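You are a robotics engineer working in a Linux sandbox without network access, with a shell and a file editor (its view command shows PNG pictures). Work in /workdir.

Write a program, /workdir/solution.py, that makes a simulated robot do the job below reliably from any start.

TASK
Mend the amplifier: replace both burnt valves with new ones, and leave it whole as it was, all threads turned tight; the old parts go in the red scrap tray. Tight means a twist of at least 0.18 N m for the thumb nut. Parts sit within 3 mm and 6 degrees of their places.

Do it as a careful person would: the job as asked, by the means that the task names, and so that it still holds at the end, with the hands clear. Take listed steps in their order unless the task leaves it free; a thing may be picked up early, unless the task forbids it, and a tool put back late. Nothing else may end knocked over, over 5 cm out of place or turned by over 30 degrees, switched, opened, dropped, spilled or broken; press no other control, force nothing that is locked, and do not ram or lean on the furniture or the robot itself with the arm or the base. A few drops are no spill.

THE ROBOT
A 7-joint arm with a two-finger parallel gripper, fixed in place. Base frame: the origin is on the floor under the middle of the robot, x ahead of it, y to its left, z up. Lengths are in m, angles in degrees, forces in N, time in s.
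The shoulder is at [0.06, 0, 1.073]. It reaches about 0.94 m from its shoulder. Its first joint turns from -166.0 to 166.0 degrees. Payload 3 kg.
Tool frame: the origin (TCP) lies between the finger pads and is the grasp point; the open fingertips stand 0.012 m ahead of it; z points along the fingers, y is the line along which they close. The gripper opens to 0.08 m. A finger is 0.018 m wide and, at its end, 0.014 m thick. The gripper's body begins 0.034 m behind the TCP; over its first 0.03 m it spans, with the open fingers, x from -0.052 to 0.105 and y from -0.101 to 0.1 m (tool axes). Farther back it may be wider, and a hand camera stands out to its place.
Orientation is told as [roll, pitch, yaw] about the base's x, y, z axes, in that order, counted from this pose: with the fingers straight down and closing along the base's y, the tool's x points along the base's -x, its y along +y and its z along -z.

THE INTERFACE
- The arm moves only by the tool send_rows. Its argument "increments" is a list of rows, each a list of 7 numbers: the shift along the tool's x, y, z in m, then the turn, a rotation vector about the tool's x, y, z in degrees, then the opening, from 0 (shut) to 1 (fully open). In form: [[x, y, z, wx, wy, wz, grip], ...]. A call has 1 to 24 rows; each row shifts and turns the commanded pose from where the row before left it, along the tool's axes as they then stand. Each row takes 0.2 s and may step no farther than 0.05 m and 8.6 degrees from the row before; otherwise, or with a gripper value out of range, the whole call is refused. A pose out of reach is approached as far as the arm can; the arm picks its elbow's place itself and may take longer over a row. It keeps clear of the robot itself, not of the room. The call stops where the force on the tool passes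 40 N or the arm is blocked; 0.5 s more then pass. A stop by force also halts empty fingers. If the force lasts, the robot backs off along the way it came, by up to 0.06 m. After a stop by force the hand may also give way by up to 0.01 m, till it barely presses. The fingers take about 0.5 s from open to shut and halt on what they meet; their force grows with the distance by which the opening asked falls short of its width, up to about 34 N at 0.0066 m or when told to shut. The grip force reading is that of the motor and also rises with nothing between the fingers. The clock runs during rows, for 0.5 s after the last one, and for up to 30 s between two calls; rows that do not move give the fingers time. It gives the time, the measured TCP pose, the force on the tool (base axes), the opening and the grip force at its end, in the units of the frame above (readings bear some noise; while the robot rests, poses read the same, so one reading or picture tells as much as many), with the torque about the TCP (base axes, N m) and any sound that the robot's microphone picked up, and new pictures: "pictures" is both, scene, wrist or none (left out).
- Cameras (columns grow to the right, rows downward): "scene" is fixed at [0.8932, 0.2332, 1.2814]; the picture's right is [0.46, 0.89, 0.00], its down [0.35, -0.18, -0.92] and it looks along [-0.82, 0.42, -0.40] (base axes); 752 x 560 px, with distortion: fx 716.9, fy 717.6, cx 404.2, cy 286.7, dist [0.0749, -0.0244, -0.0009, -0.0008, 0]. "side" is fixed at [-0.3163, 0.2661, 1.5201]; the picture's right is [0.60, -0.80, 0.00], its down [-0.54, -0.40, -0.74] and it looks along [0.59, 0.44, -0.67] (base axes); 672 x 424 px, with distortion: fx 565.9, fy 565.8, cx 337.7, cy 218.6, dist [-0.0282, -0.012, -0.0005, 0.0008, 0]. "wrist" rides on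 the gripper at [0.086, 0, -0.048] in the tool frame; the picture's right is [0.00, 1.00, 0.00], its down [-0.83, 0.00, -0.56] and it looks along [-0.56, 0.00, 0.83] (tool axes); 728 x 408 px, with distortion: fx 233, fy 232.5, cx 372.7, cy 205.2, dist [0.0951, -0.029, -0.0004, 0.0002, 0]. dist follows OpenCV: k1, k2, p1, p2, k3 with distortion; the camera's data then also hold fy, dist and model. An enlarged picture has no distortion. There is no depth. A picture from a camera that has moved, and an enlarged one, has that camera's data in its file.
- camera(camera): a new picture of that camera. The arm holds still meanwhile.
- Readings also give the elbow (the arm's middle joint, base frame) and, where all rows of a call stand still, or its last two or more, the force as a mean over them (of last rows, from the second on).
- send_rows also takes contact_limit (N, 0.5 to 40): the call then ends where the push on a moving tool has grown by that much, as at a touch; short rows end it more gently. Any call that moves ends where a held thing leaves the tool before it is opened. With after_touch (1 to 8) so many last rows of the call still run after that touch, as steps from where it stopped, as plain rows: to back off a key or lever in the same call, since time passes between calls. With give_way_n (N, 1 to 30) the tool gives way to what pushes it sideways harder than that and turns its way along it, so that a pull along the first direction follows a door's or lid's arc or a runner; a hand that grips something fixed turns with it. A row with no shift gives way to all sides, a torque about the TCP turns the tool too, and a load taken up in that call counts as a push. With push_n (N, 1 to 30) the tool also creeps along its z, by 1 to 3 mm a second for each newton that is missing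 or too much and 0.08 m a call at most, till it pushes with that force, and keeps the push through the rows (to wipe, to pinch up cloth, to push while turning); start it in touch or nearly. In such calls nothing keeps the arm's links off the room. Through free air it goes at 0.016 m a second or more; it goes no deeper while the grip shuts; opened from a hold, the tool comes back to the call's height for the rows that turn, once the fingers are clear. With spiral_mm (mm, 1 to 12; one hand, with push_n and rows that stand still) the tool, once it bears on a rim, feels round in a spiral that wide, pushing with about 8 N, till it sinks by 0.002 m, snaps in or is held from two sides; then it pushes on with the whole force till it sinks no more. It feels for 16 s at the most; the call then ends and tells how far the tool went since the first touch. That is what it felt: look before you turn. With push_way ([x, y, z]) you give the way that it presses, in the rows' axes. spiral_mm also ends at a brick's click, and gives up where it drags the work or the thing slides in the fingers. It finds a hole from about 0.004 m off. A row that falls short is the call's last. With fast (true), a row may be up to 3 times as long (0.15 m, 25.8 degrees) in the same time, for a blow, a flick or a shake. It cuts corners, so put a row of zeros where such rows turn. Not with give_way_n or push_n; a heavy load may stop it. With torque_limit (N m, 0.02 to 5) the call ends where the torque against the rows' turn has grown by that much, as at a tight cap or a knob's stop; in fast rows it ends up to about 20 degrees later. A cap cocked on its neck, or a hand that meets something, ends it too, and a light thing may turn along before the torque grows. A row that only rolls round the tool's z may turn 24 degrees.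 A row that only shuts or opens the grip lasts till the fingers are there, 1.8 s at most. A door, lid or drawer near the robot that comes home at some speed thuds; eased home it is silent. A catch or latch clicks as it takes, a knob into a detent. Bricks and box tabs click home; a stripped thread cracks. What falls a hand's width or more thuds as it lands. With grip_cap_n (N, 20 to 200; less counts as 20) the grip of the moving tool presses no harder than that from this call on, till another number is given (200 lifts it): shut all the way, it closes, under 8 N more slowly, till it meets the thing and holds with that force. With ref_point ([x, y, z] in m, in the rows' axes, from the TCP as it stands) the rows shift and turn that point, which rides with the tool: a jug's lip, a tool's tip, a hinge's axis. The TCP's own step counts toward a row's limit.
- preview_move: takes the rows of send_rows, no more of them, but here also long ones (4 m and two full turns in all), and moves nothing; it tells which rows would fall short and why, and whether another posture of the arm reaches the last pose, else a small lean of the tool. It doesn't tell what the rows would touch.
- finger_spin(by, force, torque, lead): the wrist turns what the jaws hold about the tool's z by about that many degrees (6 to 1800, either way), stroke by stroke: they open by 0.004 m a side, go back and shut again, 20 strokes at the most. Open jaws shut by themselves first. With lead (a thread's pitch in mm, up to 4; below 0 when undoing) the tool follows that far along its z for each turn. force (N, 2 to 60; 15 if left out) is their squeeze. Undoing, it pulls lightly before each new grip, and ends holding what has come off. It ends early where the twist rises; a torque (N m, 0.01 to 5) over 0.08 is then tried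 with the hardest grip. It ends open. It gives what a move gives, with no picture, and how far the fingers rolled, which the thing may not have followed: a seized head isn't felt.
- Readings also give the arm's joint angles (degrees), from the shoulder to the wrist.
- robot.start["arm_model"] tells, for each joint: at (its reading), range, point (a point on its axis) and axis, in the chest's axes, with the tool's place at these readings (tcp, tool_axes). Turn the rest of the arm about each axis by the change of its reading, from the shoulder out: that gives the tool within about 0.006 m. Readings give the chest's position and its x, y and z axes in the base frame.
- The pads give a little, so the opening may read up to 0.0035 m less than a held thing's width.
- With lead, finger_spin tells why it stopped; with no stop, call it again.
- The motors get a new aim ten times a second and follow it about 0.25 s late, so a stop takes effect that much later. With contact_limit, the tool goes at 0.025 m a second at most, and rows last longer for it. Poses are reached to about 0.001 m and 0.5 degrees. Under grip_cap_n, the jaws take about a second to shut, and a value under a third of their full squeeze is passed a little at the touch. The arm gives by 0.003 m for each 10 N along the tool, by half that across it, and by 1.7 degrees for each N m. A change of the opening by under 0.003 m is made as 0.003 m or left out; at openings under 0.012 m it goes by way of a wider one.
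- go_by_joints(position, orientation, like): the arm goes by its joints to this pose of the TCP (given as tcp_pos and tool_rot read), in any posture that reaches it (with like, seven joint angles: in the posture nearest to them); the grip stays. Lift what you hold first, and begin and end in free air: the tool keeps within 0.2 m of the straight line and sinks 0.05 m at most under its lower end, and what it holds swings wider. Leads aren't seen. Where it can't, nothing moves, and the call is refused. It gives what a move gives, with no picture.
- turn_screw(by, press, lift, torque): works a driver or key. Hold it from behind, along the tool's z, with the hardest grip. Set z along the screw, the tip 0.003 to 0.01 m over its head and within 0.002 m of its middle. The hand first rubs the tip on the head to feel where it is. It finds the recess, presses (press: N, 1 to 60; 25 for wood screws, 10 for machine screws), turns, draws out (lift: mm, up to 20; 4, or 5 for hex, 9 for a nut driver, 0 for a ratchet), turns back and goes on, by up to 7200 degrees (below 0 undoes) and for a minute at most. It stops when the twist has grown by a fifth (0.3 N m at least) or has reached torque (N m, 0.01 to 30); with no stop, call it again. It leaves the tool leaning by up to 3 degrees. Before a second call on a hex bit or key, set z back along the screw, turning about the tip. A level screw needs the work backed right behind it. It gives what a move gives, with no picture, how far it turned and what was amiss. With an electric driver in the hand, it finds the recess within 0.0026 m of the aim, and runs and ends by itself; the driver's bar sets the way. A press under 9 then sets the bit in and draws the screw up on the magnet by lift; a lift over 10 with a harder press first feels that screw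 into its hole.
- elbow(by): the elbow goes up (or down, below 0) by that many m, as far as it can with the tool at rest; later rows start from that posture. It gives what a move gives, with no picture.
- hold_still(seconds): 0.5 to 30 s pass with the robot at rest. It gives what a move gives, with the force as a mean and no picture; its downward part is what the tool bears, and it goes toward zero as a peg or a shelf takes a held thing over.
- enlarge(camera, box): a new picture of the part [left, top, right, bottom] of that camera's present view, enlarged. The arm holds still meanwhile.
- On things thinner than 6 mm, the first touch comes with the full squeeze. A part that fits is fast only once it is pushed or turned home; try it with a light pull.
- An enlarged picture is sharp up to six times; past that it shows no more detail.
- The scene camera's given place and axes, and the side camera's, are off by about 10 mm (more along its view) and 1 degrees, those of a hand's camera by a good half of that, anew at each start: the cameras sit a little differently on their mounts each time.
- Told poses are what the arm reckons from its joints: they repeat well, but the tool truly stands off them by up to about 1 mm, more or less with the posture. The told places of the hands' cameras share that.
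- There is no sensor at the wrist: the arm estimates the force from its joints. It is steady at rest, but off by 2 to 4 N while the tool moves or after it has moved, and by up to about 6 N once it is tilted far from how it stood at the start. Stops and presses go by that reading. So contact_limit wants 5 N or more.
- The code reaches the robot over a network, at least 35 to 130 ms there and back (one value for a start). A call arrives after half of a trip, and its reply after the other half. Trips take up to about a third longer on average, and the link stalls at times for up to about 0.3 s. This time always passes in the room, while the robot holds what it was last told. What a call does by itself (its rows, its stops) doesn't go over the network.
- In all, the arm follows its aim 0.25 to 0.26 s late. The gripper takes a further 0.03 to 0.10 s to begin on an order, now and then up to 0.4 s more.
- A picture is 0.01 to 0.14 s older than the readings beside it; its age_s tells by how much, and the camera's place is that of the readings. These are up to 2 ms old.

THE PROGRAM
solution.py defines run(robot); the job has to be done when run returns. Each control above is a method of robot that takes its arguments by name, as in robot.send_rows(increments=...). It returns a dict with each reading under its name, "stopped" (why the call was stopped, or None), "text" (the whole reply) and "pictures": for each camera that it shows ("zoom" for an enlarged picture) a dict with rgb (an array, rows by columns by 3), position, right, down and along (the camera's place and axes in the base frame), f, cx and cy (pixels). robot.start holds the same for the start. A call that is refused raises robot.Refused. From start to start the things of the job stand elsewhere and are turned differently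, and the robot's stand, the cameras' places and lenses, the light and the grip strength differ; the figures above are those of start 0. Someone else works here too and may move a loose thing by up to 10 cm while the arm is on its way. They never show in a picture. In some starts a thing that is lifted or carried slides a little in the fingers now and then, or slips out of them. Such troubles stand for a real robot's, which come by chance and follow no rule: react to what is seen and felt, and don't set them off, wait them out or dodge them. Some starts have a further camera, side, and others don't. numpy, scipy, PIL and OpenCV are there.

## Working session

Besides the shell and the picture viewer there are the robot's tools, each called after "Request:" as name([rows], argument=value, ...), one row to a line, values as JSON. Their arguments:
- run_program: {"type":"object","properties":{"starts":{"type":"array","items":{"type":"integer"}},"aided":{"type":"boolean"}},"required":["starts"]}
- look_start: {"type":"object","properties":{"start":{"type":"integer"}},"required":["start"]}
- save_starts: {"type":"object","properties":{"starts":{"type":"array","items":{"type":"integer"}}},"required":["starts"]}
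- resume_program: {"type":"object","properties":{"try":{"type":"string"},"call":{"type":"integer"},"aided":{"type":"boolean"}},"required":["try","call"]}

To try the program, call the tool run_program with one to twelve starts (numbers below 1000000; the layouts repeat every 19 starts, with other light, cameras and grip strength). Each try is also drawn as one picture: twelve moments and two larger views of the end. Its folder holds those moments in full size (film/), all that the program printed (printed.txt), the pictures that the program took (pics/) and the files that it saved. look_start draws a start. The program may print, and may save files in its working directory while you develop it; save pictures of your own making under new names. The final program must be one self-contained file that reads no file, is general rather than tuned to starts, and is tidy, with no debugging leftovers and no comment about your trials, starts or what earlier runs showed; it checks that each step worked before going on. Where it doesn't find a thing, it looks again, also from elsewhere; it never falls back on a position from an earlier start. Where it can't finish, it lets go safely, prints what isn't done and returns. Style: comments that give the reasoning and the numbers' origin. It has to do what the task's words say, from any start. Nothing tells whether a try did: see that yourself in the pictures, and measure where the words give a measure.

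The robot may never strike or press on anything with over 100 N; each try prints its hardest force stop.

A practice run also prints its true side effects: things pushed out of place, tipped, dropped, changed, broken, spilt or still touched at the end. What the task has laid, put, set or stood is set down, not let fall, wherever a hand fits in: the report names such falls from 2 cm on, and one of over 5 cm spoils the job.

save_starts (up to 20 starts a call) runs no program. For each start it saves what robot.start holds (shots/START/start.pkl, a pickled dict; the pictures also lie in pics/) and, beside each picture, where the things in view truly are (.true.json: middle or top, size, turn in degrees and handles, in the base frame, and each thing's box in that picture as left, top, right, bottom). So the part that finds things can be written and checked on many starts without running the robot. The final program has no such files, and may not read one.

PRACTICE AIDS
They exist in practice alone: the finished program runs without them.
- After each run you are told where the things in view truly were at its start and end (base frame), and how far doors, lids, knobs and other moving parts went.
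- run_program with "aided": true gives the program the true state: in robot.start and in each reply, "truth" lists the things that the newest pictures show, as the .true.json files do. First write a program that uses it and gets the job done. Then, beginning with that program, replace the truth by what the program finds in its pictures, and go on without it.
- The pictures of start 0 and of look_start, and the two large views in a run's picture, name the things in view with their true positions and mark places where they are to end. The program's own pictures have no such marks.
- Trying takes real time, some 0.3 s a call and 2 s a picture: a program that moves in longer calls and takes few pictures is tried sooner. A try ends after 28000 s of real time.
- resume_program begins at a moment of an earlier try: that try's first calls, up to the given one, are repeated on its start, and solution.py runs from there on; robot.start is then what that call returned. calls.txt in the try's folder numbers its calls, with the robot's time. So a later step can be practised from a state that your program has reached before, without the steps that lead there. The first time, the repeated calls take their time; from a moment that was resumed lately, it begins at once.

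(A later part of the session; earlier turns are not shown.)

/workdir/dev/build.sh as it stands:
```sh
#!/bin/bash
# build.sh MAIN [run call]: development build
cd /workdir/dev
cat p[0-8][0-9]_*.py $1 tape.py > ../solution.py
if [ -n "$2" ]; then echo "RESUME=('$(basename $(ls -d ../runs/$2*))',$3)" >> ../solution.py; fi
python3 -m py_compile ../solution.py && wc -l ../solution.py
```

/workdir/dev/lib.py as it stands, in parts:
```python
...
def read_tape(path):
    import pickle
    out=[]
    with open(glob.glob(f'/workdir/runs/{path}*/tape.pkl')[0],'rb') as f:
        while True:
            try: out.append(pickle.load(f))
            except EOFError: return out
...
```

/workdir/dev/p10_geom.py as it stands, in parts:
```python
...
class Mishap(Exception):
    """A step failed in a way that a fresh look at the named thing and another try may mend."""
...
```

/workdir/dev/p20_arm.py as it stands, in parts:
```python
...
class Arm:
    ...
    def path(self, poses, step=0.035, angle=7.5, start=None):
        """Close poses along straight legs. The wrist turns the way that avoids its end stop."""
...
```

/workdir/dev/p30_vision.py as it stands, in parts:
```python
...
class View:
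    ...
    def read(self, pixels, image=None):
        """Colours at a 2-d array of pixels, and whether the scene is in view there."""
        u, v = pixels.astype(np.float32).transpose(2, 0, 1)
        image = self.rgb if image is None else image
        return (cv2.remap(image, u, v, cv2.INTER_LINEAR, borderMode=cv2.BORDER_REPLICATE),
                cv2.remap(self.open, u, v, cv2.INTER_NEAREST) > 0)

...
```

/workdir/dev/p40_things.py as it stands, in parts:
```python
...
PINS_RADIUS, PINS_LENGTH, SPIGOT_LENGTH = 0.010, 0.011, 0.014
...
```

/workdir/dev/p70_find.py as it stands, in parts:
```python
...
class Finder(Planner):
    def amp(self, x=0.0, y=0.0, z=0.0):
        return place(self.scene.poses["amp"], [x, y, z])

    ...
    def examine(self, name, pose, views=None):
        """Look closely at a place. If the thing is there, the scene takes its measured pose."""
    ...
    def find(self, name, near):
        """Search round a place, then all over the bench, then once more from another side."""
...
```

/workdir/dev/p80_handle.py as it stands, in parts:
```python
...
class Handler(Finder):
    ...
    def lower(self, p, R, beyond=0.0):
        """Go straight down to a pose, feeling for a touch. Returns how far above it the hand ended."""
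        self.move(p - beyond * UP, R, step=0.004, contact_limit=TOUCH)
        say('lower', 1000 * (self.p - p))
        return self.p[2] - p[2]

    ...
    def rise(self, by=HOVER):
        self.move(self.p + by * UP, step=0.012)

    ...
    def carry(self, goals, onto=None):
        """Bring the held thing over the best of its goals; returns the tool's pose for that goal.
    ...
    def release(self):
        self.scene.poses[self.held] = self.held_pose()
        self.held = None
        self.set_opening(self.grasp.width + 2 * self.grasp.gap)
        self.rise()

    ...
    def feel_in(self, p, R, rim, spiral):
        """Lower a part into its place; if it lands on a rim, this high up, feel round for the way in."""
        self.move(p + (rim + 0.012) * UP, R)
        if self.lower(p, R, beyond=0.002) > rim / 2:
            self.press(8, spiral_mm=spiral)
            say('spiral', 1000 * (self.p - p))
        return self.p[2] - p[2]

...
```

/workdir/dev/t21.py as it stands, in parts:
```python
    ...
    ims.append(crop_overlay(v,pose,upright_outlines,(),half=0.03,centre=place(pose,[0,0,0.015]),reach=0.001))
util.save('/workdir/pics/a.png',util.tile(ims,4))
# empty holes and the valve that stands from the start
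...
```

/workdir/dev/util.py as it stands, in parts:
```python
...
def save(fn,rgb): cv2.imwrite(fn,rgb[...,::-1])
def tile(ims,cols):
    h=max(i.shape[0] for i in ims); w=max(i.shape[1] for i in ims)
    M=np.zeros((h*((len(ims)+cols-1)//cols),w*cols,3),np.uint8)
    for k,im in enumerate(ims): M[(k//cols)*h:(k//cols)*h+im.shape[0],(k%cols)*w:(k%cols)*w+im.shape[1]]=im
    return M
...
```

```bash
cd /workdir/dev; cat p85_job.py main.py tape.py lg lib.py t22.py t15.py util.py
```

```text
# ---------------------------------------------------------------------------------------------
# The job.
# ---------------------------------------------------------------------------------------------

PITCH = 0.8             # mm, of the M5 stud
TIGHT = 0.30            # N m; well over the 0.18 asked for


class Job(Handler):
    def persist(self, step, *arguments):
        """Run a step; after a mishap, find the thing again and start the step afresh."""
        for _ in range(6):
            try:
                return step(*arguments)
            except Mishap as mishap:
                print(mishap)
                say('MISHAP', mishap)
                self.let_go()
                last = self.scene.poses[mishap.name]
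                if not self.examine(mishap.name, last):
                    self.find(mishap.name, last[0])
        raise GiveUp("one step went wrong six times")

    def choose(self, name, grasps, starts, goals):
        plan = self.plan(name, grasps, starts, goals)
        if plan is None:
            raise GiveUp(f"there is no room to move {name}")
        return plan

    def parking(self, name):
        yaws = range(0, 360, 30)
        return self.free_places(name, [(rot_z(self.front() + yaw), 0) for yaw in yaws], 0.02,
                                self.amp(-0.10 if name == "bar" else -0.03, -0.13), 60)

    def take_nut_off(self):
        goals = self.parking("nut")
        self.grip(self.choose("nut", NUT_GRASPS, spun(self.scene.poses["nut"], range(0, 360, 15)), goals))
        self.held = None
        for _ in range(8):
            reply = self.note(self.robot.finger_spin(by=-1800, force=20, torque=1.0, lead=-PITCH))
            if self.opening < 2 * NUT_RADIUS + 0.002:
                break
        self.held = "nut"
        self.set_opening(0.0)
        self.rise()
        self.put(lambda: goals)

    def take_bar_off(self):
        goals = self.parking("bar")
        self.take(self.choose("bar", BAR_GRASPS, [(self.scene.poses["bar"], 0)], goals))
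        self.put(lambda: goals)

    def tray_places(self, name):
        """A valve comes out upright, so its base is set on the tray's floor with its dome still raised."""
        tray, places = self.scene.poses["tray"], []
        solids = self.scene.solids(name, "bench")
        for x, y in ((-0.04, 0), (0.04, 0), (0, -0.025), (0, 0.025), (-0.02, -0.02), (0.02, 0.02), (0, 0)):
            for yaw in range(0, 360, 45):
                flat = resting("old", place(tray, [x, y, TRAY_FLOOR]), tray[1] @ rot_z(yaw) @ LYING)
                room = nearest(solids, place(flat, VALVE_SKIN) + 0.012 * UP).min()
                for raised in (0, 15, 30) if room > 0.005 else ():
                    R = flat[1] @ rot_y(-raised)
                    p = np.append(flat[0][:2], resting("old", place(tray, [0, 0, TRAY_FLOOR]), R)[0][2])
                    places.append(((p, R), raised / 8 + 2 * (x == y == 0) - 50 * room))
        return places

    def scrap(self, name):
        pose = self.scene.poses[name]
        self.take(self.choose(name, top_grasps(range(-40, 41, 10)), spun(pose, range(0, 360, 15)), self.tray_places(name)))
        self.put(lambda: self.tray_places(name), "tray")

    def hole_places(self):
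        return [pair for hole in self.free_holes() for pair in spun(hole, range(0, 360, 15))]

    def plan_upright(self, name):
        grasps = [grasp for grasp in side_grasps() if grasp.pose[1][2, 2] < -0.1]
        return self.plan(name, grasps, spun(self.scene.poses[name], range(-24, 25, 6), 0.1), self.hole_places())

    def open_places(self, name):
        """Where a valve lies so that the hand can take it by its sides, leaning over its dome."""
        turns = [(rot_z(self.front() + yaw) @ rot_y(92), 0) for yaw in range(-60, 61, 30)]
        places = self.free_places(name, turns, 0.012, self.amp(0.08, -0.13))
        after = self.rate(name, [(pose, grasp_at([0, 0, 0.049], 2 * GLASS_RADIUS, 70, 180, 0.005)) for pose, _ in places])
        return [(pose, cost + more) for (pose, cost), more in zip(places, after) if np.isfinite(more)]

    def plan_clearing(self, name):
        pose, goals = self.scene.poses[name], self.open_places(name)
        return cheapest([self.plan(name, side_grasps(), spun(pose, range(-24, 25, 6), 0.1), goals),
                         self.plan(name, end_grasps(), spun(pose, range(-48, 49, 8), 0.02), goals)])

    def stand_one_up(self, names):
        """Get one of these new valves to stand in the holder, and tell which."""
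        cleared = []
        for _ in range(6):
            for name in names:
                if standing(self.scene.poses[name]):
                    return name
            upright = cheapest([self.plan_upright(name) for name in names])
            clearing = None
            if upright is None or upright.cost > 6:
                clearing = cheapest([self.plan_clearing(name) for name in names if name not in cleared])
            if upright and (clearing is None or upright.cost < clearing.cost + 4):
                self.take(upright)
                self.feel_in(*self.carry(self.hole_places, "holder"), SPIGOT_LENGTH, 8)
                self.release()
            elif clearing:
                self.take(clearing)
                self.put(lambda: [(clearing.goal, 0)])
                cleared.append(clearing.name)
                if not self.examine(clearing.name, clearing.goal):
                    self.find(clearing.name, clearing.goal[0])
            else:
                self.move_holder_aside(names)
        raise GiveUp("no new valve could be stood in the holder")

    def plan_holder(self, goals):
        pose = self.scene.poses["holder"]
        # At the end of its reach the hand has to lean; the jaws then tip the light block a little.
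        tipped = [(chain(pose, (0.018 * (UP - rot_x(a) @ UP), rot_x(a))), abs(a) / 3) for a in (0, -8, 8)]
        return self.choose("holder", holder_grasps(), tipped, goals)

    def move_holder_aside(self, names):
        holder = self.scene.poses.pop("holder")
        wanted = cheapest([self.plan_clearing(name) for name in names])
        self.scene.poses["holder"] = holder
        if wanted is None:
            raise GiveUp("no new valve lies where the hand can take it")
        hand = place(chain(wanted.start, wanted.grasp.pose), np.vstack([HAND_BODY, *finger_points(FULL_OPENING)]))
        turns = [(holder[1] @ rot_z(yaw), abs(yaw) / 30) for yaw in (0, -15, 15, 90)]
        goals = [(pose, cost) for pose, cost in self.free_places("holder", turns, 0.006, holder[0], 400)
                 if nearest(holder_solids(pose), hand).min() > 0.008][:60]
        plan = self.plan_holder(goals)
        self.take(plan)
        self.put(lambda: [(plan.goal, 0)])
        if not self.examine("holder", plan.goal):
            self.find("holder", plan.goal[0])

    def plug_in(self, k):
        name = self.stand_one_up([name for name in NEW if name not in self.seated])
        if not self.locate_mark(name):
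            raise GiveUp("the white mark was not found")
        goal = self.socket(k)
        # The hand camera sits along the tool's x; it should have the mark in view.
        grasps = [Grasp(chain((np.zeros(3), rot_z(yaw)), grasp.pose), grasp.width, grasp.gap, 0.0)
                  for grasp in top_grasps(range(-30, 31, 10))[::2] for yaw in range(0, 360, 15)]
        grasps = [grasp._replace(cost=3 * ramp(abs(heading(grasp.pose[1][:, 0])), 45, 75) + angle_between(grasp.pose[1][:, 2], -UP) / 10)
                  for grasp in grasps]
        self.take(self.choose(name, grasps, [(self.scene.poses[name], 0)], [(goal, 0)]))
        p, R = self.carry(lambda: [(goal, 0)])
        self.feel_in(p, R, SPIGOT_LENGTH, 4)
        for force in (10, 20, 30):
            self.press(force, [STILL] * 6)
            say('press', force, 1000 * (self.p - p), self.force)
        self.shift(30 * GIVE * UP)
        say('relaxed', 1000 * (self.p - p), self.force)
        self.release()
        self.scene.poses[name] = goal
        self.seated.append(name)
        self.examine(name, goal)
        self.scene.poses[name] = goal

    def put_bar_on(self):
        goals = spun(lifted(self.scene.poses["amp"], POST_TOP), (0, 180))
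        self.examine("bar", self.scene.poses["bar"])
        self.take(self.choose("bar", BAR_GRASPS, [(self.scene.poses["bar"], 0)], goals))
        self.feel_in(*self.carry(lambda: goals), STUD_TOP - POST_TOP, 4)
        self.release()

    def put_nut_on(self):
        goals = spun(lifted(self.scene.poses["amp"], POST_TOP + BAR_THICKNESS), range(0, 360, 15))
        self.examine("nut", self.scene.poses["nut"])
        self.take(self.choose("nut", NUT_GRASPS, spun(self.scene.poses["nut"], range(0, 360, 15)), goals))
        p, R = self.carry(lambda: goals)
        self.feel_in(p, R, 0.018, 4)
        self.held = None
        for _ in range(6):
            reply = self.note(self.robot.finger_spin(by=1800, force=20, torque=TIGHT, lead=PITCH))
            say('spin', 1000 * (self.p - p))
            if reply["stopped"]:
                break
        self.asked_opening = 0.044
        self.set_opening(0.044)
        self.rise()

    def mend(self):
        self.seated = []
        self.survey()
        self.persist(self.take_nut_off)
        self.persist(self.take_bar_off)
        for name in OLD:
            self.persist(self.scrap, name)
        self.look(self.scene.poses["tray"][0], 0.11, 0.22, self.front(), 88)
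        for k in range(2):
            self.persist(self.plug_in, k)
        self.persist(self.put_bar_on)
        self.persist(self.put_nut_on)
        self.look(self.amp(0, 0, 0.1), 0.075, 0.2, self.front(), 45)


def cheapest(plans):
    return min((plan for plan in plans if plan), key=lambda plan: plan.cost, default=None)


def run(robot):
    Job(robot).mend()

# ---- development harness (not part of the final program) ----
import pickle as _pk, time as _time, traceback as _tb
_SKIP=('time','tcp_pos','tool_rot','wrist_force','torque','opening','grasp_force','joint angles','elbow','chest position','chest axes','joints allow a turn about the tool\'s z of','mean force','stops so far','stopped','truth')
_LOGFILE='log.txt'
def say(*a):
    with open(_LOGFILE,'a') as f: print(*[np.round(x,4).tolist() if isinstance(x,(np.ndarray,np.floating,float)) else x for x in a],file=f)
def read_tape(path):
    out=[]
    with open(path,'rb') as f:
        while True:
            try: out.append(_pk.load(f))
            except EOFError: return out
class Tape:
    def __init__(self,robot,old=None,upto=0,out='tape.pkl'):
        self._r=robot; self._old=old; self._upto=upto; self.n=0; self._f=open(out,'wb') if out else None
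        self.start=old[0][2] if old else robot.start
        self.Refused=robot.Refused if robot else Exception
        self.last=self.start; self._dump(('start',{},self.start))
    def _dump(self,x):
        if self._f: _pk.dump(x,self._f); self._f.flush()
    def __getattr__(self,name):
        def call(**k):
            if name=='preview_move' and self._r: return self._r.preview_move(**k)
            self.n+=1
            if self.n<=self._upto:
                if self.n>=len(self._old): raise SystemExit('tape ended')
                n0,k0,r=self._old[self.n]
                if n0!=name: raise SystemExit(f'tape differs at {self.n}: {n0} vs {name}')
            else:
                try: r=getattr(self._r,name)(**k)
                except self.Refused as e:
                    say(self.n,name,'REFUSED',str(e)[:200]); self.n-=1; raise
            self._dump((name,k,r)); self.last=r
            a={x:(f'{len(v)}r' if x=='increments' else np.round(v,3).tolist() if not isinstance(v,str) else v) for x,v in k.items()}
            if name in('camera','enlarge'): say(f'#{self.n}',name,*a.values())
            else:
                extra=[l[:170] for l in r['text'].split('\n') if l.strip() and l.split(':')[0] not in _SKIP]
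                say(f'#{self.n}',name[:6],*[f'{x[:7]}={v}' if x!='increments' else v for x,v in a.items()],'t%.0f'%r['time'],r['tcp_pos'],np.round(r['tool_rot']).astype(int).tolist(),'F',np.round(r['wrist_force']).astype(int).tolist(),'o',r['opening'],round(r['grasp_force']),'q',np.round(r['joint angles']).astype(int).tolist(),r['stopped'] or '',*extra)
            return r
        return call
RESUME=None
_run=run
def run(robot):
    global TAPE
    TAPE=Tape(robot,read_tape(f'/workdir/runs/{RESUME[0]}/tape.pkl'),RESUME[1]) if RESUME else Tape(robot)
    try: _run(TAPE)
    except Exception:
        say(_tb.format_exc()); print(_tb.format_exc()[-600:])
#!/bin/bash
# lg RUN [from] [to] : compact log (notes, stops and unusual replies only); ALL=1 for everything
f=$(ls -d /workdir/runs/$1*/log.txt | head -1)
awk -v a=${2:-0} -v b=${3:-99999} -v all=${ALL:-0} '/^#/{n=substr($1,2)+0} n>=a&&n<=b{ if(all||$0!~/^#/||$0!~/(\] *$|enlarge|camera)/) print ($0~/^#/?"":"@" n " ") $0}' $f | sed -e 's/, /,/g' | cut -c1-${W:-230}
import glob
exec(''.join(open(f).read() for f in sorted(glob.glob('/workdir/dev/p[0-8][0-9]_*.py'))))
import util, pickle, time, sys
def read_tape(path):
    import pickle
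    out=[]
    with open(glob.glob(f'/workdir/runs/{path}*/tape.pkl')[0],'rb') as f:
        while True:
            try: out.append(pickle.load(f))
            except EOFError: return out
def tool_pose(r): return np.array(r['tcp_pos']),Rotation.from_euler('xyz',r['tool_rot'],degrees=True).as_matrix()@FINGERS_DOWN
def tape_views(tape,mount):
    out={}
    for n,(name,k,r) in enumerate(tape):
        if n and 'tcp_pos' in r and name not in('camera','enlarge'): last=r
        if name in('camera','enlarge'):
            pic=list(r['pictures'].values())[0]
            out[n]=View(pic,mount).without(list(place(tool_pose(last),finger_points(last['opening']))),0.003)
    return out
def tape_truth(tape):
    out={}
    for name,k,r in tape:
        for t in r.get('truth') or []:
            out.setdefault(t['name'],[])
            if not any(u.get('centre')==t.get('centre') for u in out[t['name']]): out[t['name']].append({k:v for k,v in t.items() if k!='box'})
    return out
def overlay(view,pose,outlines,solids=(),reach=None,scale=1,im=None):
    if im is None:
        im=view.picture['rgb'].copy(); im[view.open==0]=im[view.open==0]//2+[0,0,60]
        im=cv2.resize(im,None,fx=scale,fy=scale,interpolation=cv2.INTER_CUBIC)
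    for loop,*_ in outlines(local(pose,view.pose()[0])):
        pts=place(pose,subdivide(loop,0.002)); pts=pts[view.sees(pts,solids)]
        for u,v in (view.project(pts)+0.5)*scale-0.5:
            if 0<=u<im.shape[1]-1 and 0<=v<im.shape[0]-1: im[int(round(v)),int(round(u))]=(0,255,255)
    if reach:
        p,n,e,w=find_edges(view,pose,outlines,reach,solids,0.0)
        for (u,v),ww in zip((e+0.5)*scale-0.5,w):
            if ww>0.2 and 0<=u<im.shape[1]-1 and 0<=v<im.shape[0]-1: im[int(round(v)),int(round(u))]=(0,255,0)
    return im
import os
def calibrated(run):
    tape=read_tape(run); mount=np.zeros(6); V=list(tape_views(tape,mount).values()); T=tape_truth(tape)
    b=T['retainer bar'][0]; true=(np.array(b['centre'])-0.134*UP,rot_z(b['yaw']))
    fn=f'/tmp/cal_{run}.pkl'
    if os.path.exists(fn): amp,m=pickle.load(open(fn,'rb')); mount+=m
    else:
        amp,share=fit(V[1:7],whole_amp_outlines,true,[0.02,0.02,0.02,0.03,0.03,5],[0.014,0.01,0.006,0.003,0.002,0.0015,0.001],assembled_solids(true),True)
        pickle.dump((amp,mount),open(fn,'wb'))
    return tape,V,T,amp
RUNS=['012_start%d'%i for i in (20,21,22,23,24,26,31,33,37)]+['011_start32']
def crop_overlay(view,pose,outlines,solids=(),half=0.06,W=360,centre=None,reach=None):
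    c=place(pose,[0,0,0.029]) if centre is None else centre
    s=W/2/(half*view.scale(c)); im=overlay(view,pose,outlines,solids,reach,scale=s)
    u,v=((view.project(c)+0.5)*s).astype(int); u=int(np.clip(u,0,im.shape[1]));v=int(np.clip(v,0,im.shape[0]))
    return np.pad(im,((W//2,W//2),(W//2,W//2),(0,0)))[v:v+W,u:u+W]
def layout(i,clutter=True):
    P=pickle.load(open('/workdir/dev/layouts.pkl','rb'))[i]
    class R: start=pickle.load(open(f'/workdir/shots/{i}/start.pkl','rb'))
    m=Handler(R); m.scene.poses=P; amp=P['amp']
    if clutter:
        m.scene.clutter=[box(amp,[0.425,-0.2,0],[1.0,0.14,0.04]),box(amp,[-1,-0.22,0],[-0.19,0.4,0.04])]; m.scene.edge=-0.22
    return m
def draw_scene(m,extra=(),xr=(-0.2,0.5),yr=(-0.25,0.22),cell=0.001,z=0.016,text=''):
    amp=m.scene.poses['amp']; pts=plane(amp,xr,yr,z,cell); im=np.full(pts.shape[:2]+(3,),235,np.uint8)
    for s in m.scene.clutter: im[s(pts)<0]=(170,170,200)
    col=dict(amp=(120,120,120),tray=(220,40,40),holder=(200,150,80),card=(200,200,150),new=(30,30,120),old=(100,60,0),bar=(120,60,40),nut=(220,200,0))
    for n,p in m.scene.poses.items():
        im[nearest(SOLIDS[kind(n)](p),pts)<0]=col[kind(n)]
        if kind(n) in('new','old'): im[nearest(SOLIDS[kind(n)](p),pts+0.05*UP)<0]=(0,160,255)
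    r=np.linalg.norm((pts-m.kin.shoulder)[...,:2],axis=-1); im[np.abs(r-0.80)<cell/2]=(0,180,0)
    for points,c in extra:
        for x,y,_ in local(amp,points): cv2.circle(im,(int((x-xr[0])/cell),int((y-yr[0])/cell)),1,c,-1)
    im=im[::-1].copy(); cv2.putText(im,text,(4,18),0,0.6,(0,0,0),2); return im
_H={'np':np}; exec(open('/workdir/dev/tape.py').read().split('RESUME=None')[0],_H)
def say(*a,**k):
    print(*[np.round(x,4).tolist() if isinstance(x,(np.ndarray,np.floating,float)) else x for x in a])
VERBOSE=False
_H['_LOGFILE']='/tmp/replay_log.txt'
def replay(run,upto=10**6):
    return _H['Tape'](None,read_tape(run),upto,None)
from t13 import *
for i in map(int,sys.argv[1:]):
    m=layout(i); m.__class__=Job; P=m.scene.poses; m.set_amp(P['amp']); t=time.time()
    def show(pl):
        print('  ',pl.name,desc(m,pl),'to',np.round(local(P['amp'],middle(pl.name,pl.goal)),3),'axis z %.2f'%pl.goal[1][2,2],'lean at goal %d'%angle_between(chain(pl.goal,pl.grasp.pose)[1][:,2],-UP),'%.1f s'%(time.time()-t),flush=True); P[pl.name]=pl.goal
    print(i)
    show(m.choose("nut", NUT_GRASPS, spun(P["nut"], range(0, 360, 15)), m.parking('nut')))
    show(m.choose("bar", BAR_GRASPS, [(P["bar"], 0)], m.parking('bar')))
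    for name in OLD: show(m.choose(name, top_grasps(range(-40, 41, 10)), spun(P[name], range(0, 360, 15)), m.tray_places(name)))
from t13 import *
E=end_grasps()
for g in E[::4]:
    f=place(g.pose,finger_points(0.08)); sol=valve_solids(ORIGIN)
    print(np.round(g.pose[0]*1000,1),np.round(g.pose[1][:,1],2),np.round(g.pose[1][:,2],2),round(g.width*1000,1),np.round(1000*nearest(sol,f).min(1),1),np.round(1000*nearest(sol[2:],place(g.pose,finger_points(g.width))).min(1),1))
for i in range(19):
    m=layout(i); m.scene.clutter[0]=box(m.scene.poses['amp'],[0.44,-0.25,0],[1.0,0.14,0.04]); P=m.scene.poses; out=[]
    left=[n for n in('new 0','new 1') if P[n][1][2,2]<0.7]
    while left:
        res=[]
        for n in left:
            goals=m.free_places(n,[(rot_z(y)@rot_y(92),0) for y in range(0,360,45)],0.02,place(P['amp'],[0.1,-0.13,0]))
            a=m.plan(n,G,spun(P[n],range(-24,25,6),0.1),goals); b=m.plan(n,E,spun(P[n],range(-48,49,8),0.02),goals)
            res+=[(x.cost,k,x) for k,x in(('side',a),('end',b)) if x]
        if not res: out.append('STUCK %s'%left); break
        c,k,pl=min(res,key=lambda r:r[0]); R=chain(pl.start,pl.grasp.pose)[1]
        out.append('%s %s %.1f lean %d closing tilt %d'%(pl.name,k,c,angle_between(R[:,2],-UP),np.degrees(np.arcsin(R[2,1])))); left.remove(pl.name); del P[pl.name]
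    print(i,' | '.join(out),flush=True)
import numpy as np, cv2, pickle, glob, json
from scipy.spatial.transform import Rotation as Rot
def Rz(a): return Rot.from_euler('z',a,degrees=True).as_matrix()
def project(pic,P):
    P=np.asarray(P,float); d=P-pic['position']
    z=d@pic['along']; x=d@pic['right']/z; y=d@pic['down']/z
    if 'dist' in pic:
        k1,k2,p1,p2,k3=pic['dist']; r2=np.minimum(x*x+y*y,3.5)
        g=1+k1*r2+k2*r2**2+k3*r2**3
        x,y=x*g+2*p1*x*y+p2*(r2+2*x*x), y*g+p1*(r2+2*y*y)+2*p2*x*y
    return np.stack([pic['cx']+pic['f']*x,pic['cy']+pic.get('fy',pic['f'])*y],-1)
def rect(pic,O,A,xr,yr,z,res):
    xs=np.arange(xr[0],xr[1],res); ys=np.arange(yr[1],yr[0],-res)
    X,Y=np.meshgrid(xs,ys); P=O+np.stack([X,Y,0*X+z],-1)@A.T
    uv=project(pic,P).astype(np.float32)
    return cv2.remap(pic['rgb'],uv[...,0],uv[...,1],cv2.INTER_CUBIC)
def surv(i): return pickle.load(open(glob.glob(f'/workdir/runs/00[45]_start{i}/log.pkl')[0],'rb'))
def things(log):
    out={}
    for l in log:
        for t in l['truth'] or []:
            out.setdefault(t['name'],[])
            if not any(u.get('centre')==t.get('centre') for u in out[t['name']]): out[t['name']].append({k:v for k,v in t.items() if k!='box'})
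    return out
def save(fn,rgb): cv2.imwrite(fn,rgb[...,::-1])
def tile(ims,cols):
    h=max(i.shape[0] for i in ims); w=max(i.shape[1] for i in ims)
    M=np.zeros((h*((len(ims)+cols-1)//cols),w*cols,3),np.uint8)
    for k,im in enumerate(ims): M[(k//cols)*h:(k//cols)*h+im.shape[0],(k%cols)*w:(k%cols)*w+im.shape[1]]=im
    return M
def grid(im,xr,yr,res,st,col=(0,255,255)):
    im=im.copy(); ov=im.copy()
    for x in np.arange(np.ceil(xr[0]/st)*st,xr[1],st):
        u=int(round((x-xr[0])/res)); cv2.line(ov,(u,0),(u,4000),col,1); cv2.putText(im,str(int(round(x*1000))),(u+2,12),0,0.4,(0,0,255),1)
    for y in np.arange(np.ceil(yr[0]/st)*st,yr[1],st):
        v=int(round((yr[1]-y)/res)); cv2.line(ov,(0,v),(4000,v),col,1); cv2.putText(im,str(int(round(y*1000))),(2,v-2),0,0.4,(0,0,255),1)
    return cv2.addWeighted(im,0.7,ov,0.3,0)
def load(run): return pickle.load(open(glob.glob(f'/workdir/runs/{run}*/log.pkl')[0],'rb'))
```

View /workdir/start0/pics/000_scene.png

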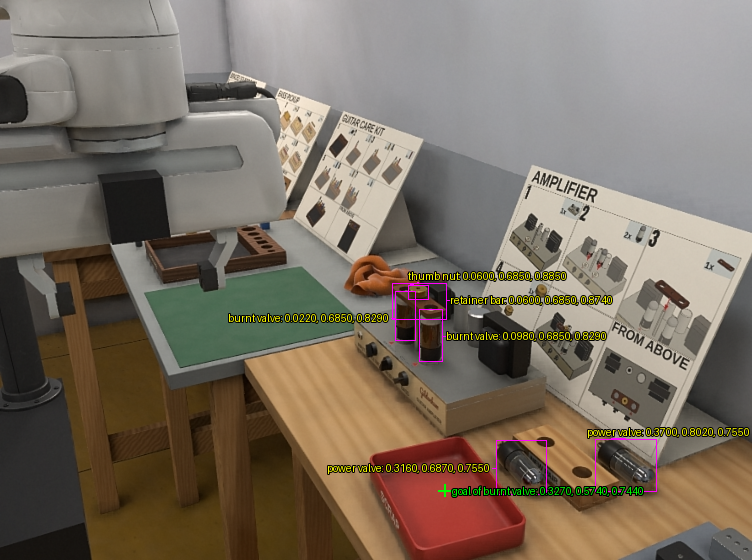

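```bash
cd /workdir/dev; python3 - <<'E'
s=open('p85_job.py').read()
s=s.replace('self.amp(-0.10 if name == "bar" else -0.03, -0.13), 60)','self.amp(-0.06, -0.15) if name == "bar" else self.amp(-0.16, -0.11), 60)')
open('p85_job.py','w').write(s)
E
python3 t22.py 16 4 6; ./build.sh main.py
```

```text
16
   nut c3.2 pitch 0 flip 0 s 14 gap 9.0 roll 0 to [-0.135 -0.13   0.008] axis z 1.00 lean at goal 0 0.2 s
   bar c3.4 pitch 0 flip 0 s 13 gap 8.0 roll 0 to [-0.045 -0.174  0.008] axis z 1.00 lean at goal 0 0.5 s
   old 0 c3.7 pitch 30 flip 1 s 52 gap 5.5 roll 0 to [ 0.317 -0.114  0.033] axis z 0.50 lean at goal 29 1.5 s
   old 1 c4.4 pitch 20 flip 0 s 54 gap 5.5 roll 0 to [ 0.257 -0.128  0.033] axis z 0.50 lean at goal 39 2.2 s
4
   nut c3.2 pitch 0 flip 0 s 14 gap 9.0 roll 0 to [-0.135 -0.13   0.008] axis z 1.00 lean at goal 0 0.2 s
   bar c3.6 pitch 0 flip 1 s 13 gap 8.0 roll 0 to [-0.045 -0.176  0.008] axis z 1.00 lean at goal 0 0.5 s
   old 0 c2.7 pitch 40 flip 0 s 50 gap 5.5 roll 0 to [ 0.297 -0.111  0.027] axis z 0.26 lean at goal 34 1.5 s
   old 1 c3.8 pitch 20 flip 0 s 54 gap 5.5 roll 0 to [ 0.218 -0.122  0.033] axis z 0.50 lean at goal 39 2.2 s
6
   nut c3.2 pitch 0 flip 0 s 14 gap 9.0 roll 0 to [-0.135 -0.13   0.008] axis z 1.00 lean at goal 0 0.2 s
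   bar c4.1 pitch 0 flip 1 s 13 gap 8.0 roll 0 to [ 0.09  -0.129  0.008] axis z 1.00 lean at goal 0 0.4 s
   old 0 c4.1 pitch 20 flip 0 s 54 gap 5.5 roll 0 to [ 0.336 -0.117  0.033] axis z 0.50 lean at goal 40 1.3 s
   old 1 c4.0 pitch 20 flip 0 s 54 gap 5.5 roll 0 to [ 0.256 -0.12   0.033] axis z 0.50 lean at goal 40 2.0 s
1826 ../solution.py
```

Request:
run_program(starts=[16], aided=true)

```text
start 16: the program ran to its end; ended at 435 s after 152 calls; force stops 0; side effects: amp valve1 is still touched; picture: runs/016_start16/film.png
truly, at the start (base frame, m): retainer bar middle [0.456, 0.513, 0.874], turned -45.0 degrees; power valve middle [0.676, 0.294, 0.755], turned -146.0 degrees; power valve middle [0.757, 0.295, 0.755], turned -4.0 degrees; thumb nut middle [0.456, 0.513, 0.885], turned -45.0 degrees; burnt valve middle [0.429, 0.54, 0.829], turned -45.0 degrees; burnt valve middle [0.483, 0.486, 0.829], turned -45.0 degrees; red scrap tray top [0.573, 0.239, 0.744], turned 126.0 degrees; scrap tray middle [0.573, 0.239, 0.756], turned -54.0 degrees; amplifier chassis middle [0.481, 0.537, 0.815], turned -45.0 degrees
truly, at the end (base frame, m): retainer bar middle [0.374, 0.389, 0.744], turned -135.0 degrees; power valve middle [0.676, 0.294, 0.755], turned -146.0 degrees; power valve middle [0.786, 0.266, 0.987], turned -14.0 degrees; thumb nut middle [0.269, 0.537, 0.747], turned -21.0 degrees; burnt valve middle [0.589, 0.204, 0.76], turned -55.0 degrees; burnt valve middle [0.546, 0.269, 0.76], turned 129.0 degrees; bridge pickup middle [0.823, 0.21, 0.761], turned 44.0 degrees; neck pickup middle [0.869, 0.254, 0.761], turned 44.0 degrees; large pickup ring middle [0.772, 0.161, 0.757], turned 44.0 degrees; parts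 board middle [0.781, 0.17, 0.749], turned -46.0 degrees; valve holder middle [0.683, 0.373, 0.752], turned -46.0 degrees; small pickup ring middle [0.723, 0.114, 0.757], turned 44.0 degrees; switch washer middle [0.655, 0.112, 0.756], turned -46.0 degrees; switch nut middle [0.69, 0.075, 0.758], turned -46.0 degrees; scrap tray middle [0.573, 0.239, 0.756], turned -54.0 degrees; switch tip middle [0.721, 0.043, 0.756], turned -46.0 degrees
end
    self.persist(self.plug_in, k)
    ~~~~~~~~~~~~^^^^^^^^^^^^^^^^^
  File "solution.py", line 1586, in persist
    return step(*arguments)
  File "solution.py", line 1711, in plug_in
    name = self.stand_one_up([name for name in NEW if name not in self.seated])
  File "solution.py", line 1676, in stand_one_up
    self.feel_in(*self.carry(self.hole_places, "holder"), SPIGOT_LENGTH, 8)
                  ~~~~~~~~~~^^^^^^^^^^^^^^^^^^^^^^^^^^^^
  File "solution.py", line 1540, in carry
    raise GiveUp(f"{onto} does not stay in its place")
<run_path>.GiveUp: holder does not stay in its place
```

```bash
cd /workdir/dev; ./lg 016 30
```

```text
@34 examine new 0 0.6449 [0.757,0.2949,0.7548] -83.093
@34 spot new 1 0.7111 [0.6756,0.293,0.7553]
@40 examine new 1 0.747 [0.676,0.2944,0.7548] 132.9403
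@40 PLAN nut 3.2206 [0.0,0.0,0.0148] [0.0,0.0,-1.0] 0.026 goal [0.2682,0.5375,0.7473]
@42 confirm nut 0.8244 [0.3269,-0.212,0.1081] -0.0
@44 lower [0.5469,-1.0416,-0.2388]
#46 finger by=-1800 force=20 torque=1.0 lead=-0.8 t142 [0.4557,0.5126,0.8943] [0,0,-84] F [0,-2,-2] o 0.0398 0 q [10,41,49,103,-38,53,-200]  fingers rolled: -860.0 strokes: 6
#47 finger by=-1800 force=20 torque=1.0 lead=-0.8 t216 [0.4557,0.5124,0.8976] [0,1,-94] F [0,-3,-1] o 0.0406 0 q [7,42,52,103,-40,54,-190]  fingers rolled: -890.0 strokes: 6
#48 finger by=-1800 force=20 torque=1.0 lead=-0.8 t261 [0.4557,0.5122,0.9043] [0,1,-84] F [1,-1,-4] o 0.0254 22 q [5,44,55,103,-42,56,-199] it has come off its thread and is still held fingers rolled: -550.0 strokes: 4
#54 send_r 7r contact=6.0 t271 [0.2688,0.5375,0.7556] [0,0,165] F [-2,0,0] o 0.025 42 q [39,42,28,117,-38,30,-70] stopped in row 7: the force on the tool changed by as much as was asked; the commanded pose now lies on the row's li
@54 lower [0.566,-0.0353,1.4694]
@56 PLAN bar 3.51 [0.0,0.0,0.0138] [0.0,0.0,-1.0] 0.032 goal [0.3737,0.3894,0.7473]
@59 confirm bar 0.9869 [0.1116,-0.0991,-0.4623] -0.0098
@61 lower [0.4618,-0.3541,-0.2684]
#67 send_r 8r contact=6.0 t291 [0.3736,0.3892,0.7523] [0,0,45] F [0,-2,-1] o 0.0308 44 q [50,30,1,135,-2,16,7] stopped in row 8: the force on the tool changed by as much as was asked; the commanded pose now lies on the row's line,
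@67 lower [-0.1261,-0.211,-0.8306]
@69 PLAN old 0 3.9259 [0.0,0.0,0.052] [0.5,0.0,-0.866] 0.0286 goal [0.5931,0.205,0.7716]
@71 confirm old 0 0.5728 [0.3272,0.3053,-0.0155] -0.0
@73 lower [-0.0742,-1.0201,0.2848]
#75 send_r 4r t304 [0.4287,0.5387,0.8957] [0,-30,0] F [-1,-1,0] o 0.0273 44 q [71,27,-14,113,-41,30,93]  heard: pop
@78 confirm tray 1.0 [0.4764,-0.3091,-0.077] -0.0884
#80 send_r 8r contact=6.0 t313 [0.6099,0.2174,0.7827] [0,30,36] F [1,-1,2] o 0.0273 44 q [30,48,-8,88,-1,74,-13] stopped in row 8: the force on the tool changed by as much as was asked; the commanded pose now lies on the row's lin
@80 lower [0.8227,0.5334,-0.3542]
@82 PLAN old 1 5.2841 [0.0,0.0,0.052] [0.5,0.0,-0.866] 0.0286 goal [0.5515,0.2731,0.7715]
@84 confirm old 1 0.517 [0.4747,0.636,0.0427] 0.0
@86 lower [0.7196,0.1703,-0.0733]
#87 send_r 1r grip_ca=40.0 t324 [0.4832,0.487,0.8511] [0,-30,90] F [-2,-3,-2] o 0.0273 44 q [21,33,29,119,31,12,-76]  heard: pop
@92 confirm tray 1.0 [0.2926,-0.3026,-0.0784] 0.0153
#94 send_r 7r contact=6.0 t335 [0.5363,0.2612,0.782] [0,30,-144] F [0,0,-1] o 0.0273 44 q [24,34,0,140,-14,-24,-178] stopped in row 7: the force on the tool changed by as much as was asked; the commanded pose now lies on the row's
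@94 lower [0.835,-0.1256,-0.9851]
@98 PLAN new 0 4.3089 [-0.0049,0.0,0.0311] [0.9848,0.0,0.1736] 0.0286 goal [0.4164,0.3463,0.755]
@100 confirm new 0 0.415 [-0.7148,-0.6963,-0.0482] -0.0636
@102 lower [0.1345,-0.0601,-0.5402]
#108 send_r 7r contact=6.0 t360 [0.4144,0.345,0.759] [0,8,45] F [-1,-3,1] o 0.0273 44 q [51,29,-6,130,6,28,-5] stopped in row 7: the force on the tool changed by as much as was asked; the commanded pose now lies on the row's line,
@108 lower [-0.4141,0.3124,-0.8534]
@116 examine new 0 0.7034 [0.4152,0.3486,0.7546] -135.5451
@116 PLAN new 0 3.0014 [-0.0047,0.0,0.0507] [0.9397,0.0,-0.342] 0.0286 goal [0.6591,0.3983,0.7928]
@119 confirm new 0 0.5548 [0.2755,-0.0269,-0.0386] 0.0227
@121 lower [-0.3116,0.0958,-0.4159]
@127 confirm holder 0.1612 [0.1784,0.1676,-0.0] -0.5218
@129 spot holder 1.5195 [0.684,0.3752,0.7473]
@133 examine holder 0.9931 [0.6824,0.3739,0.7477] 133.7449
@136 confirm holder 0.1918 [0.3834,0.3604,-0.0001] -0.2948
@138 spot holder 1.5338 [0.6838,0.3753,0.7473]
@142 examine holder 0.991 [0.6822,0.3739,0.7477] 133.7473
@145 confirm holder 0.1282 [-0.118,-0.1134,0.0] 0.0668
@148 spot holder 1.5389 [0.6836,0.3753,0.7473]
@152 examine holder 0.9909 [0.6823,0.3742,0.7477] 133.7703
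@152 Traceback (most recent call last):
@152   File "solution.py",line 1824,in run
@152     try: _run(TAPE)
@152          ~~~~^^^^^^
@152   File "solution.py",line 1777,in run
@152     Job(robot).mend()
@152     ~~~~~~~~~~~~~~~^^
@152   File "solution.py",line 1766,in mend
@152     self.persist(self.plug_in,k)
@152     ~~~~~~~~~~~~^^^^^^^^^^^^^^^^^
@152   File "solution.py",line 1586,in persist
@152     return step(*arguments)
@152   File "solution.py",line 1711,in plug_in
@152     name = self.stand_one_up([name for name in NEW if name not in self.seated])
@152   File "solution.py",line 1676,in stand_one_up
@152     self.feel_in(*self.carry(self.hole_places,"holder"),SPIGOT_LENGTH,8)
@152                   ~~~~~~~~~~^^^^^^^^^^^^^^^^^^^^^^^^^^^^
@152   File "solution.py",line 1540,in carry
@152     raise GiveUp(f"{onto} does not stay in its place")
@152 <run_path>.GiveUp: holder does not stay in its place
@152 
```

View /workdir/runs/016_start16/film.png

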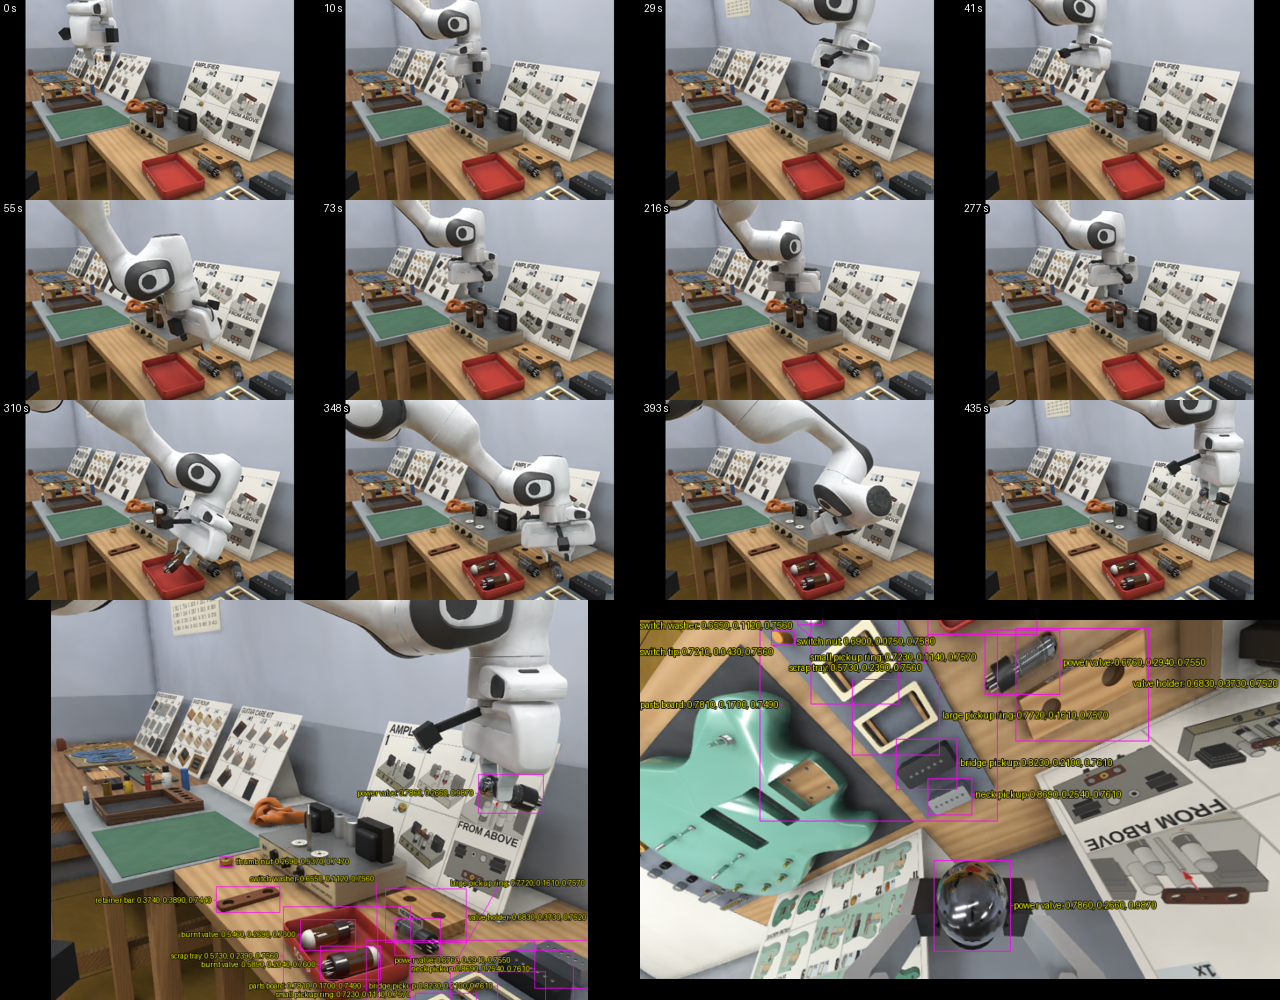

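```bash
cd /workdir/dev; cat >> lib.py <<'E'
def pics(run,ns,W=520,cols=3,fn='/workdir/pics/a.png'):
    tape=read_tape(run); ims=[]
    for n in ns:
        rgb=list(tape[n][2]['pictures'].values())[0]['rgb']; im=cv2.resize(rgb,(W,int(W*rgb.shape[0]/rgb.shape[1])),interpolation=cv2.INTER_AREA)
        cv2.putText(im,str(n),(4,18),0,0.6,(0,255,255),2); ims.append(im)
    util.save(fn,util.tile(ims,cols))
E
cat > pv <<'E'
#!/usr/bin/env python3
import sys,os; sys.path.insert(0,'/workdir/dev')
from lib import *
pics(sys.argv[1],[int(a) for a in sys.argv[2:]],int(os.environ.get('W',480)),int(os.environ.get('C',3)))
E
chmod +x pv; ALL=1 W=150 ./lg 016 50 127 | grep -E "enlarge|camera" | tr '\n' ' '; ./pv 016 52 65 77 78 91 106 125 126 127
```

```text
#52 enlarge wrist [63,56,690,408] #59 enlarge wrist [149,115,601,369] #65 enlarge wrist [53,45,700,408] #71 enlarge wrist [159,54,592,297] #77 enlarge wrist [116,115,637,408] #78 enlarge wrist [87,48,728,408] #84 enlarge wrist [165,60,587,297] #91 enlarge wrist [116,115,637,408] #92 enlarge wrist [82,46,728,408] #98 enlarge wrist [150,37,583,279] #100 enlarge wrist [191,152,574,366] #106 enlarge wrist [45,36,708,408] #112 enlarge wrist [220,29,528,202] #114 enlarge wrist [255,112,534,268] #116 enlarge wrist [299,89,595,255] #119 enlarge wrist [187,134,564,345] #126 enlarge wrist [117,118,635,408] #127 enlarge wrist [88,72,686,408] Traceback (most recent call last):
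  File "/workdir/dev/./pv", line 4, in <module>
    pics(sys.argv[1],[int(a) for a in sys.argv[2:]],int(os.environ.get('W',480)),int(os.environ.get('C',3)))
    ~~~~^^^^^^^^^^^^^^^^^^^^^^^^^^^^^^^^^^^^^^^^^^^^^^^^^^^^^^^^^^^^^^^^^^^^^^^^^^^^^^^^^^^^^^^^^^^^^^^^^^^^
  File "/workdir/dev/lib.py", line 84, in pics
    rgb=list(tape[n][2]['pictures'].values())[0]['rgb']; im=cv2.resize(rgb,(W,int(W*rgb.shape[0]/rgb.shape[1])),interpolation=cv2.INTER_AREA)
        ~~~~~~~~~~~~~~~~~~~~~~~~~~~~~~~~~~~~~^^^
IndexError: list index out of range
```

```bash
cd /workdir/dev; ./pv 016 52 65 77 78 91 106 119 126 127
```

```text
(no output)
```

View /workdir/pics/a.png

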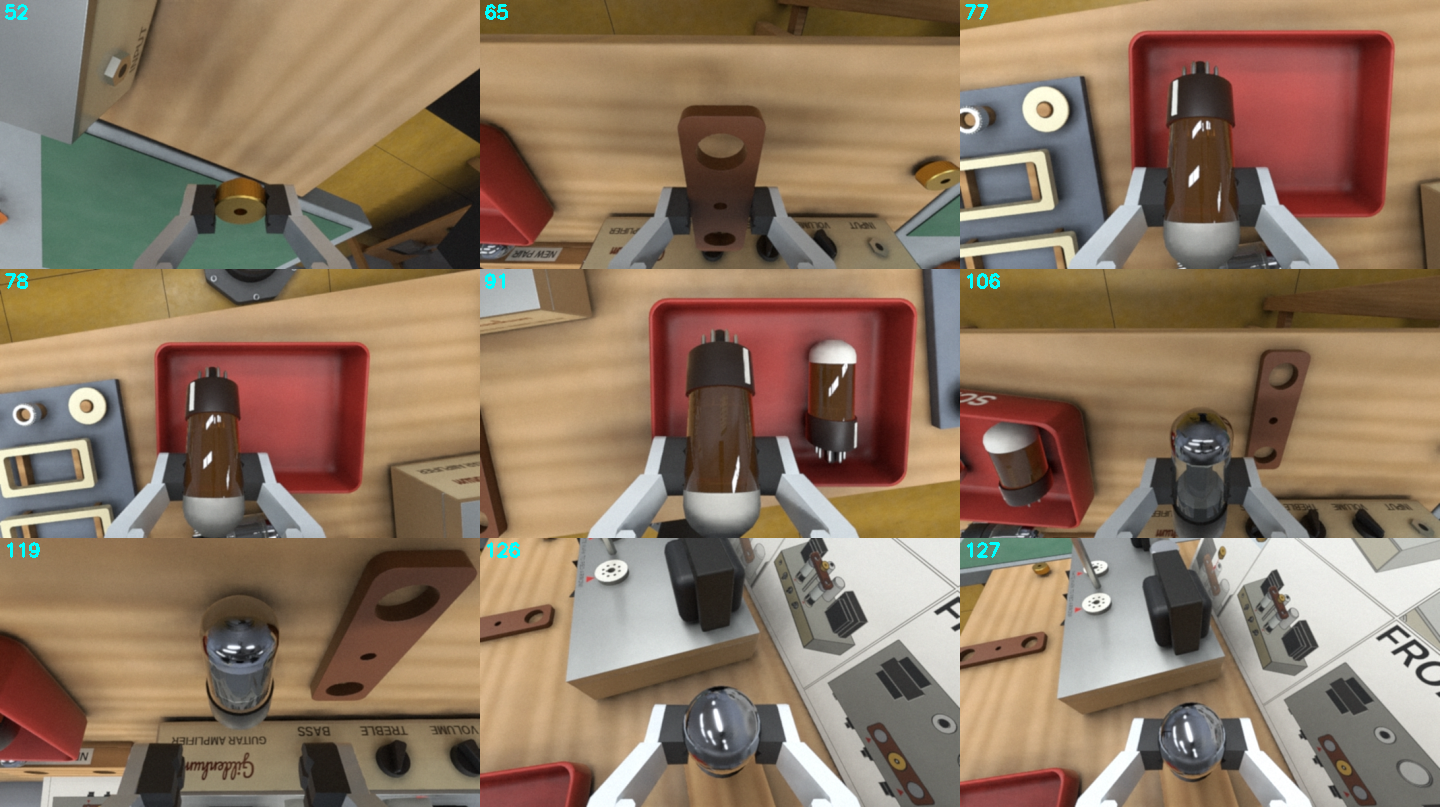

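```bash
cd /workdir/dev; python3 - <<'E'
s=open('p85_job.py').read()
s=s.replace('''                self.feel_in(*self.carry(self.hole_places, "holder"), SPIGOT_LENGTH, 8)
                self.release()
''','''                self.stand_in_holder()
''')
s=s.replace('''    def stand_one_up(self, names):''','''    def stand_in_holder(self):
        """The leaning hand hides the holder from its camera, so the touch has to tell that it is in."""
        for _ in range(3):
            if abs(self.feel_in(*self.carry(self.hole_places), SPIGOT_LENGTH, 8)) < 0.004:
                return self.release()
            self.rise()
            if not self.examine("holder", last := self.scene.poses["holder"]):
                self.find("holder", last[0])
        raise Mishap(self.held, "it does not go into the holder")

    def stand_one_up(self, names):''')
open('p85_job.py','w').write(s)
s=open('p80_handle.py').read()
s=s.replace("if self.lower(p, R, beyond=0.002) > rim / 2:","if self.lower(p, R, beyond=0.006) > rim / 2:")
open('p80_handle.py','w').write(s)
E
./build.sh main.py 016 126; grep -n "^12[4-8]" ../runs/016_start16/calls.txt | cut -c1-150
```

```text
1836 ../solution.py
124:124 392.8 s send_rows
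125:125 394.2 s send_rows
126:126 394.3 s enlarge
127:127 394.4 s enlarge
128:128 398.2 s send_rows
```

Request:
resume_program(try="runs/016_start16", call=126, aided=true)

```text
start 16: the program ran to its end; ended at 557 s after 85 calls; force stops 1, the hardest at 40 N; side effects: none; picture: runs/017_start16/film.png
truly, at the start (base frame, m): retainer bar middle [0.456, 0.513, 0.874], turned -45.0 degrees; power valve middle [0.676, 0.294, 0.755], turned -146.0 degrees; power valve middle [0.757, 0.295, 0.755], turned -4.0 degrees; thumb nut middle [0.456, 0.513, 0.885], turned -45.0 degrees; burnt valve middle [0.429, 0.54, 0.829], turned -45.0 degrees; burnt valve middle [0.483, 0.486, 0.829], turned -45.0 degrees; red scrap tray top [0.573, 0.239, 0.744], turned 126.0 degrees; scrap tray middle [0.573, 0.239, 0.756], turned -54.0 degrees; amplifier chassis middle [0.481, 0.537, 0.815], turned -45.0 degrees
truly, at the end (base frame, m): retainer bar middle [0.374, 0.389, 0.744], turned -135.0 degrees; power valve middle [0.483, 0.486, 0.83], turned -45.0 degrees; power valve middle [0.429, 0.539, 0.829], turned -44.0 degrees; thumb nut middle [0.269, 0.537, 0.747], turned -21.0 degrees; burnt valve middle [0.589, 0.204, 0.76], turned -55.0 degrees; burnt valve middle [0.546, 0.269, 0.76], turned 129.0 degrees; red scrap tray top [0.573, 0.239, 0.744], turned 126.0 degrees; amplifier chassis middle [0.481, 0.537, 0.815], turned -45.0 degrees; scrap tray middle [0.573, 0.239, 0.756], turned -54.0 degrees; valve holder middle [0.683, 0.373, 0.752], turned -46.0 degrees; leaflet middle [0.71, 0.582, 0.882], turned -45.0 degrees; switch washer middle [0.655, 0.112, 0.756], turned -46.0 degrees; small pickup ring middle [0.723, 0.114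, 0.757], turned 44.0 degrees; large pickup ring middle [0.772, 0.161, 0.757], turned 44.0 degrees; parts board middle [0.781, 0.17, 0.749], turned -46.0 degrees
e 1786, in run
    Job(robot).mend()
    ~~~~~~~~~~~~~~~^^
  File "solution.py", line 1776, in mend
    self.persist(self.put_bar_on)
    ~~~~~~~~~~~~^^^^^^^^^^^^^^^^^
  File "solution.py", line 1586, in persist
    return step(*arguments)
  File "solution.py", line 1746, in put_bar_on
    self.take(self.choose("bar", BAR_GRASPS, [(self.scene.poses["bar"], 0)], goals))
              ~~~~~~~~~~~^^^^^^^^^^^^^^^^^^^^^^^^^^^^^^^^^^^^^^^^^^^^^^^^^^^^^^^^^^
  File "solution.py", line 1599, in choose
    raise GiveUp(f"there is no room to move {name}")
<run_path>.GiveUp: there is no room to move bar
```

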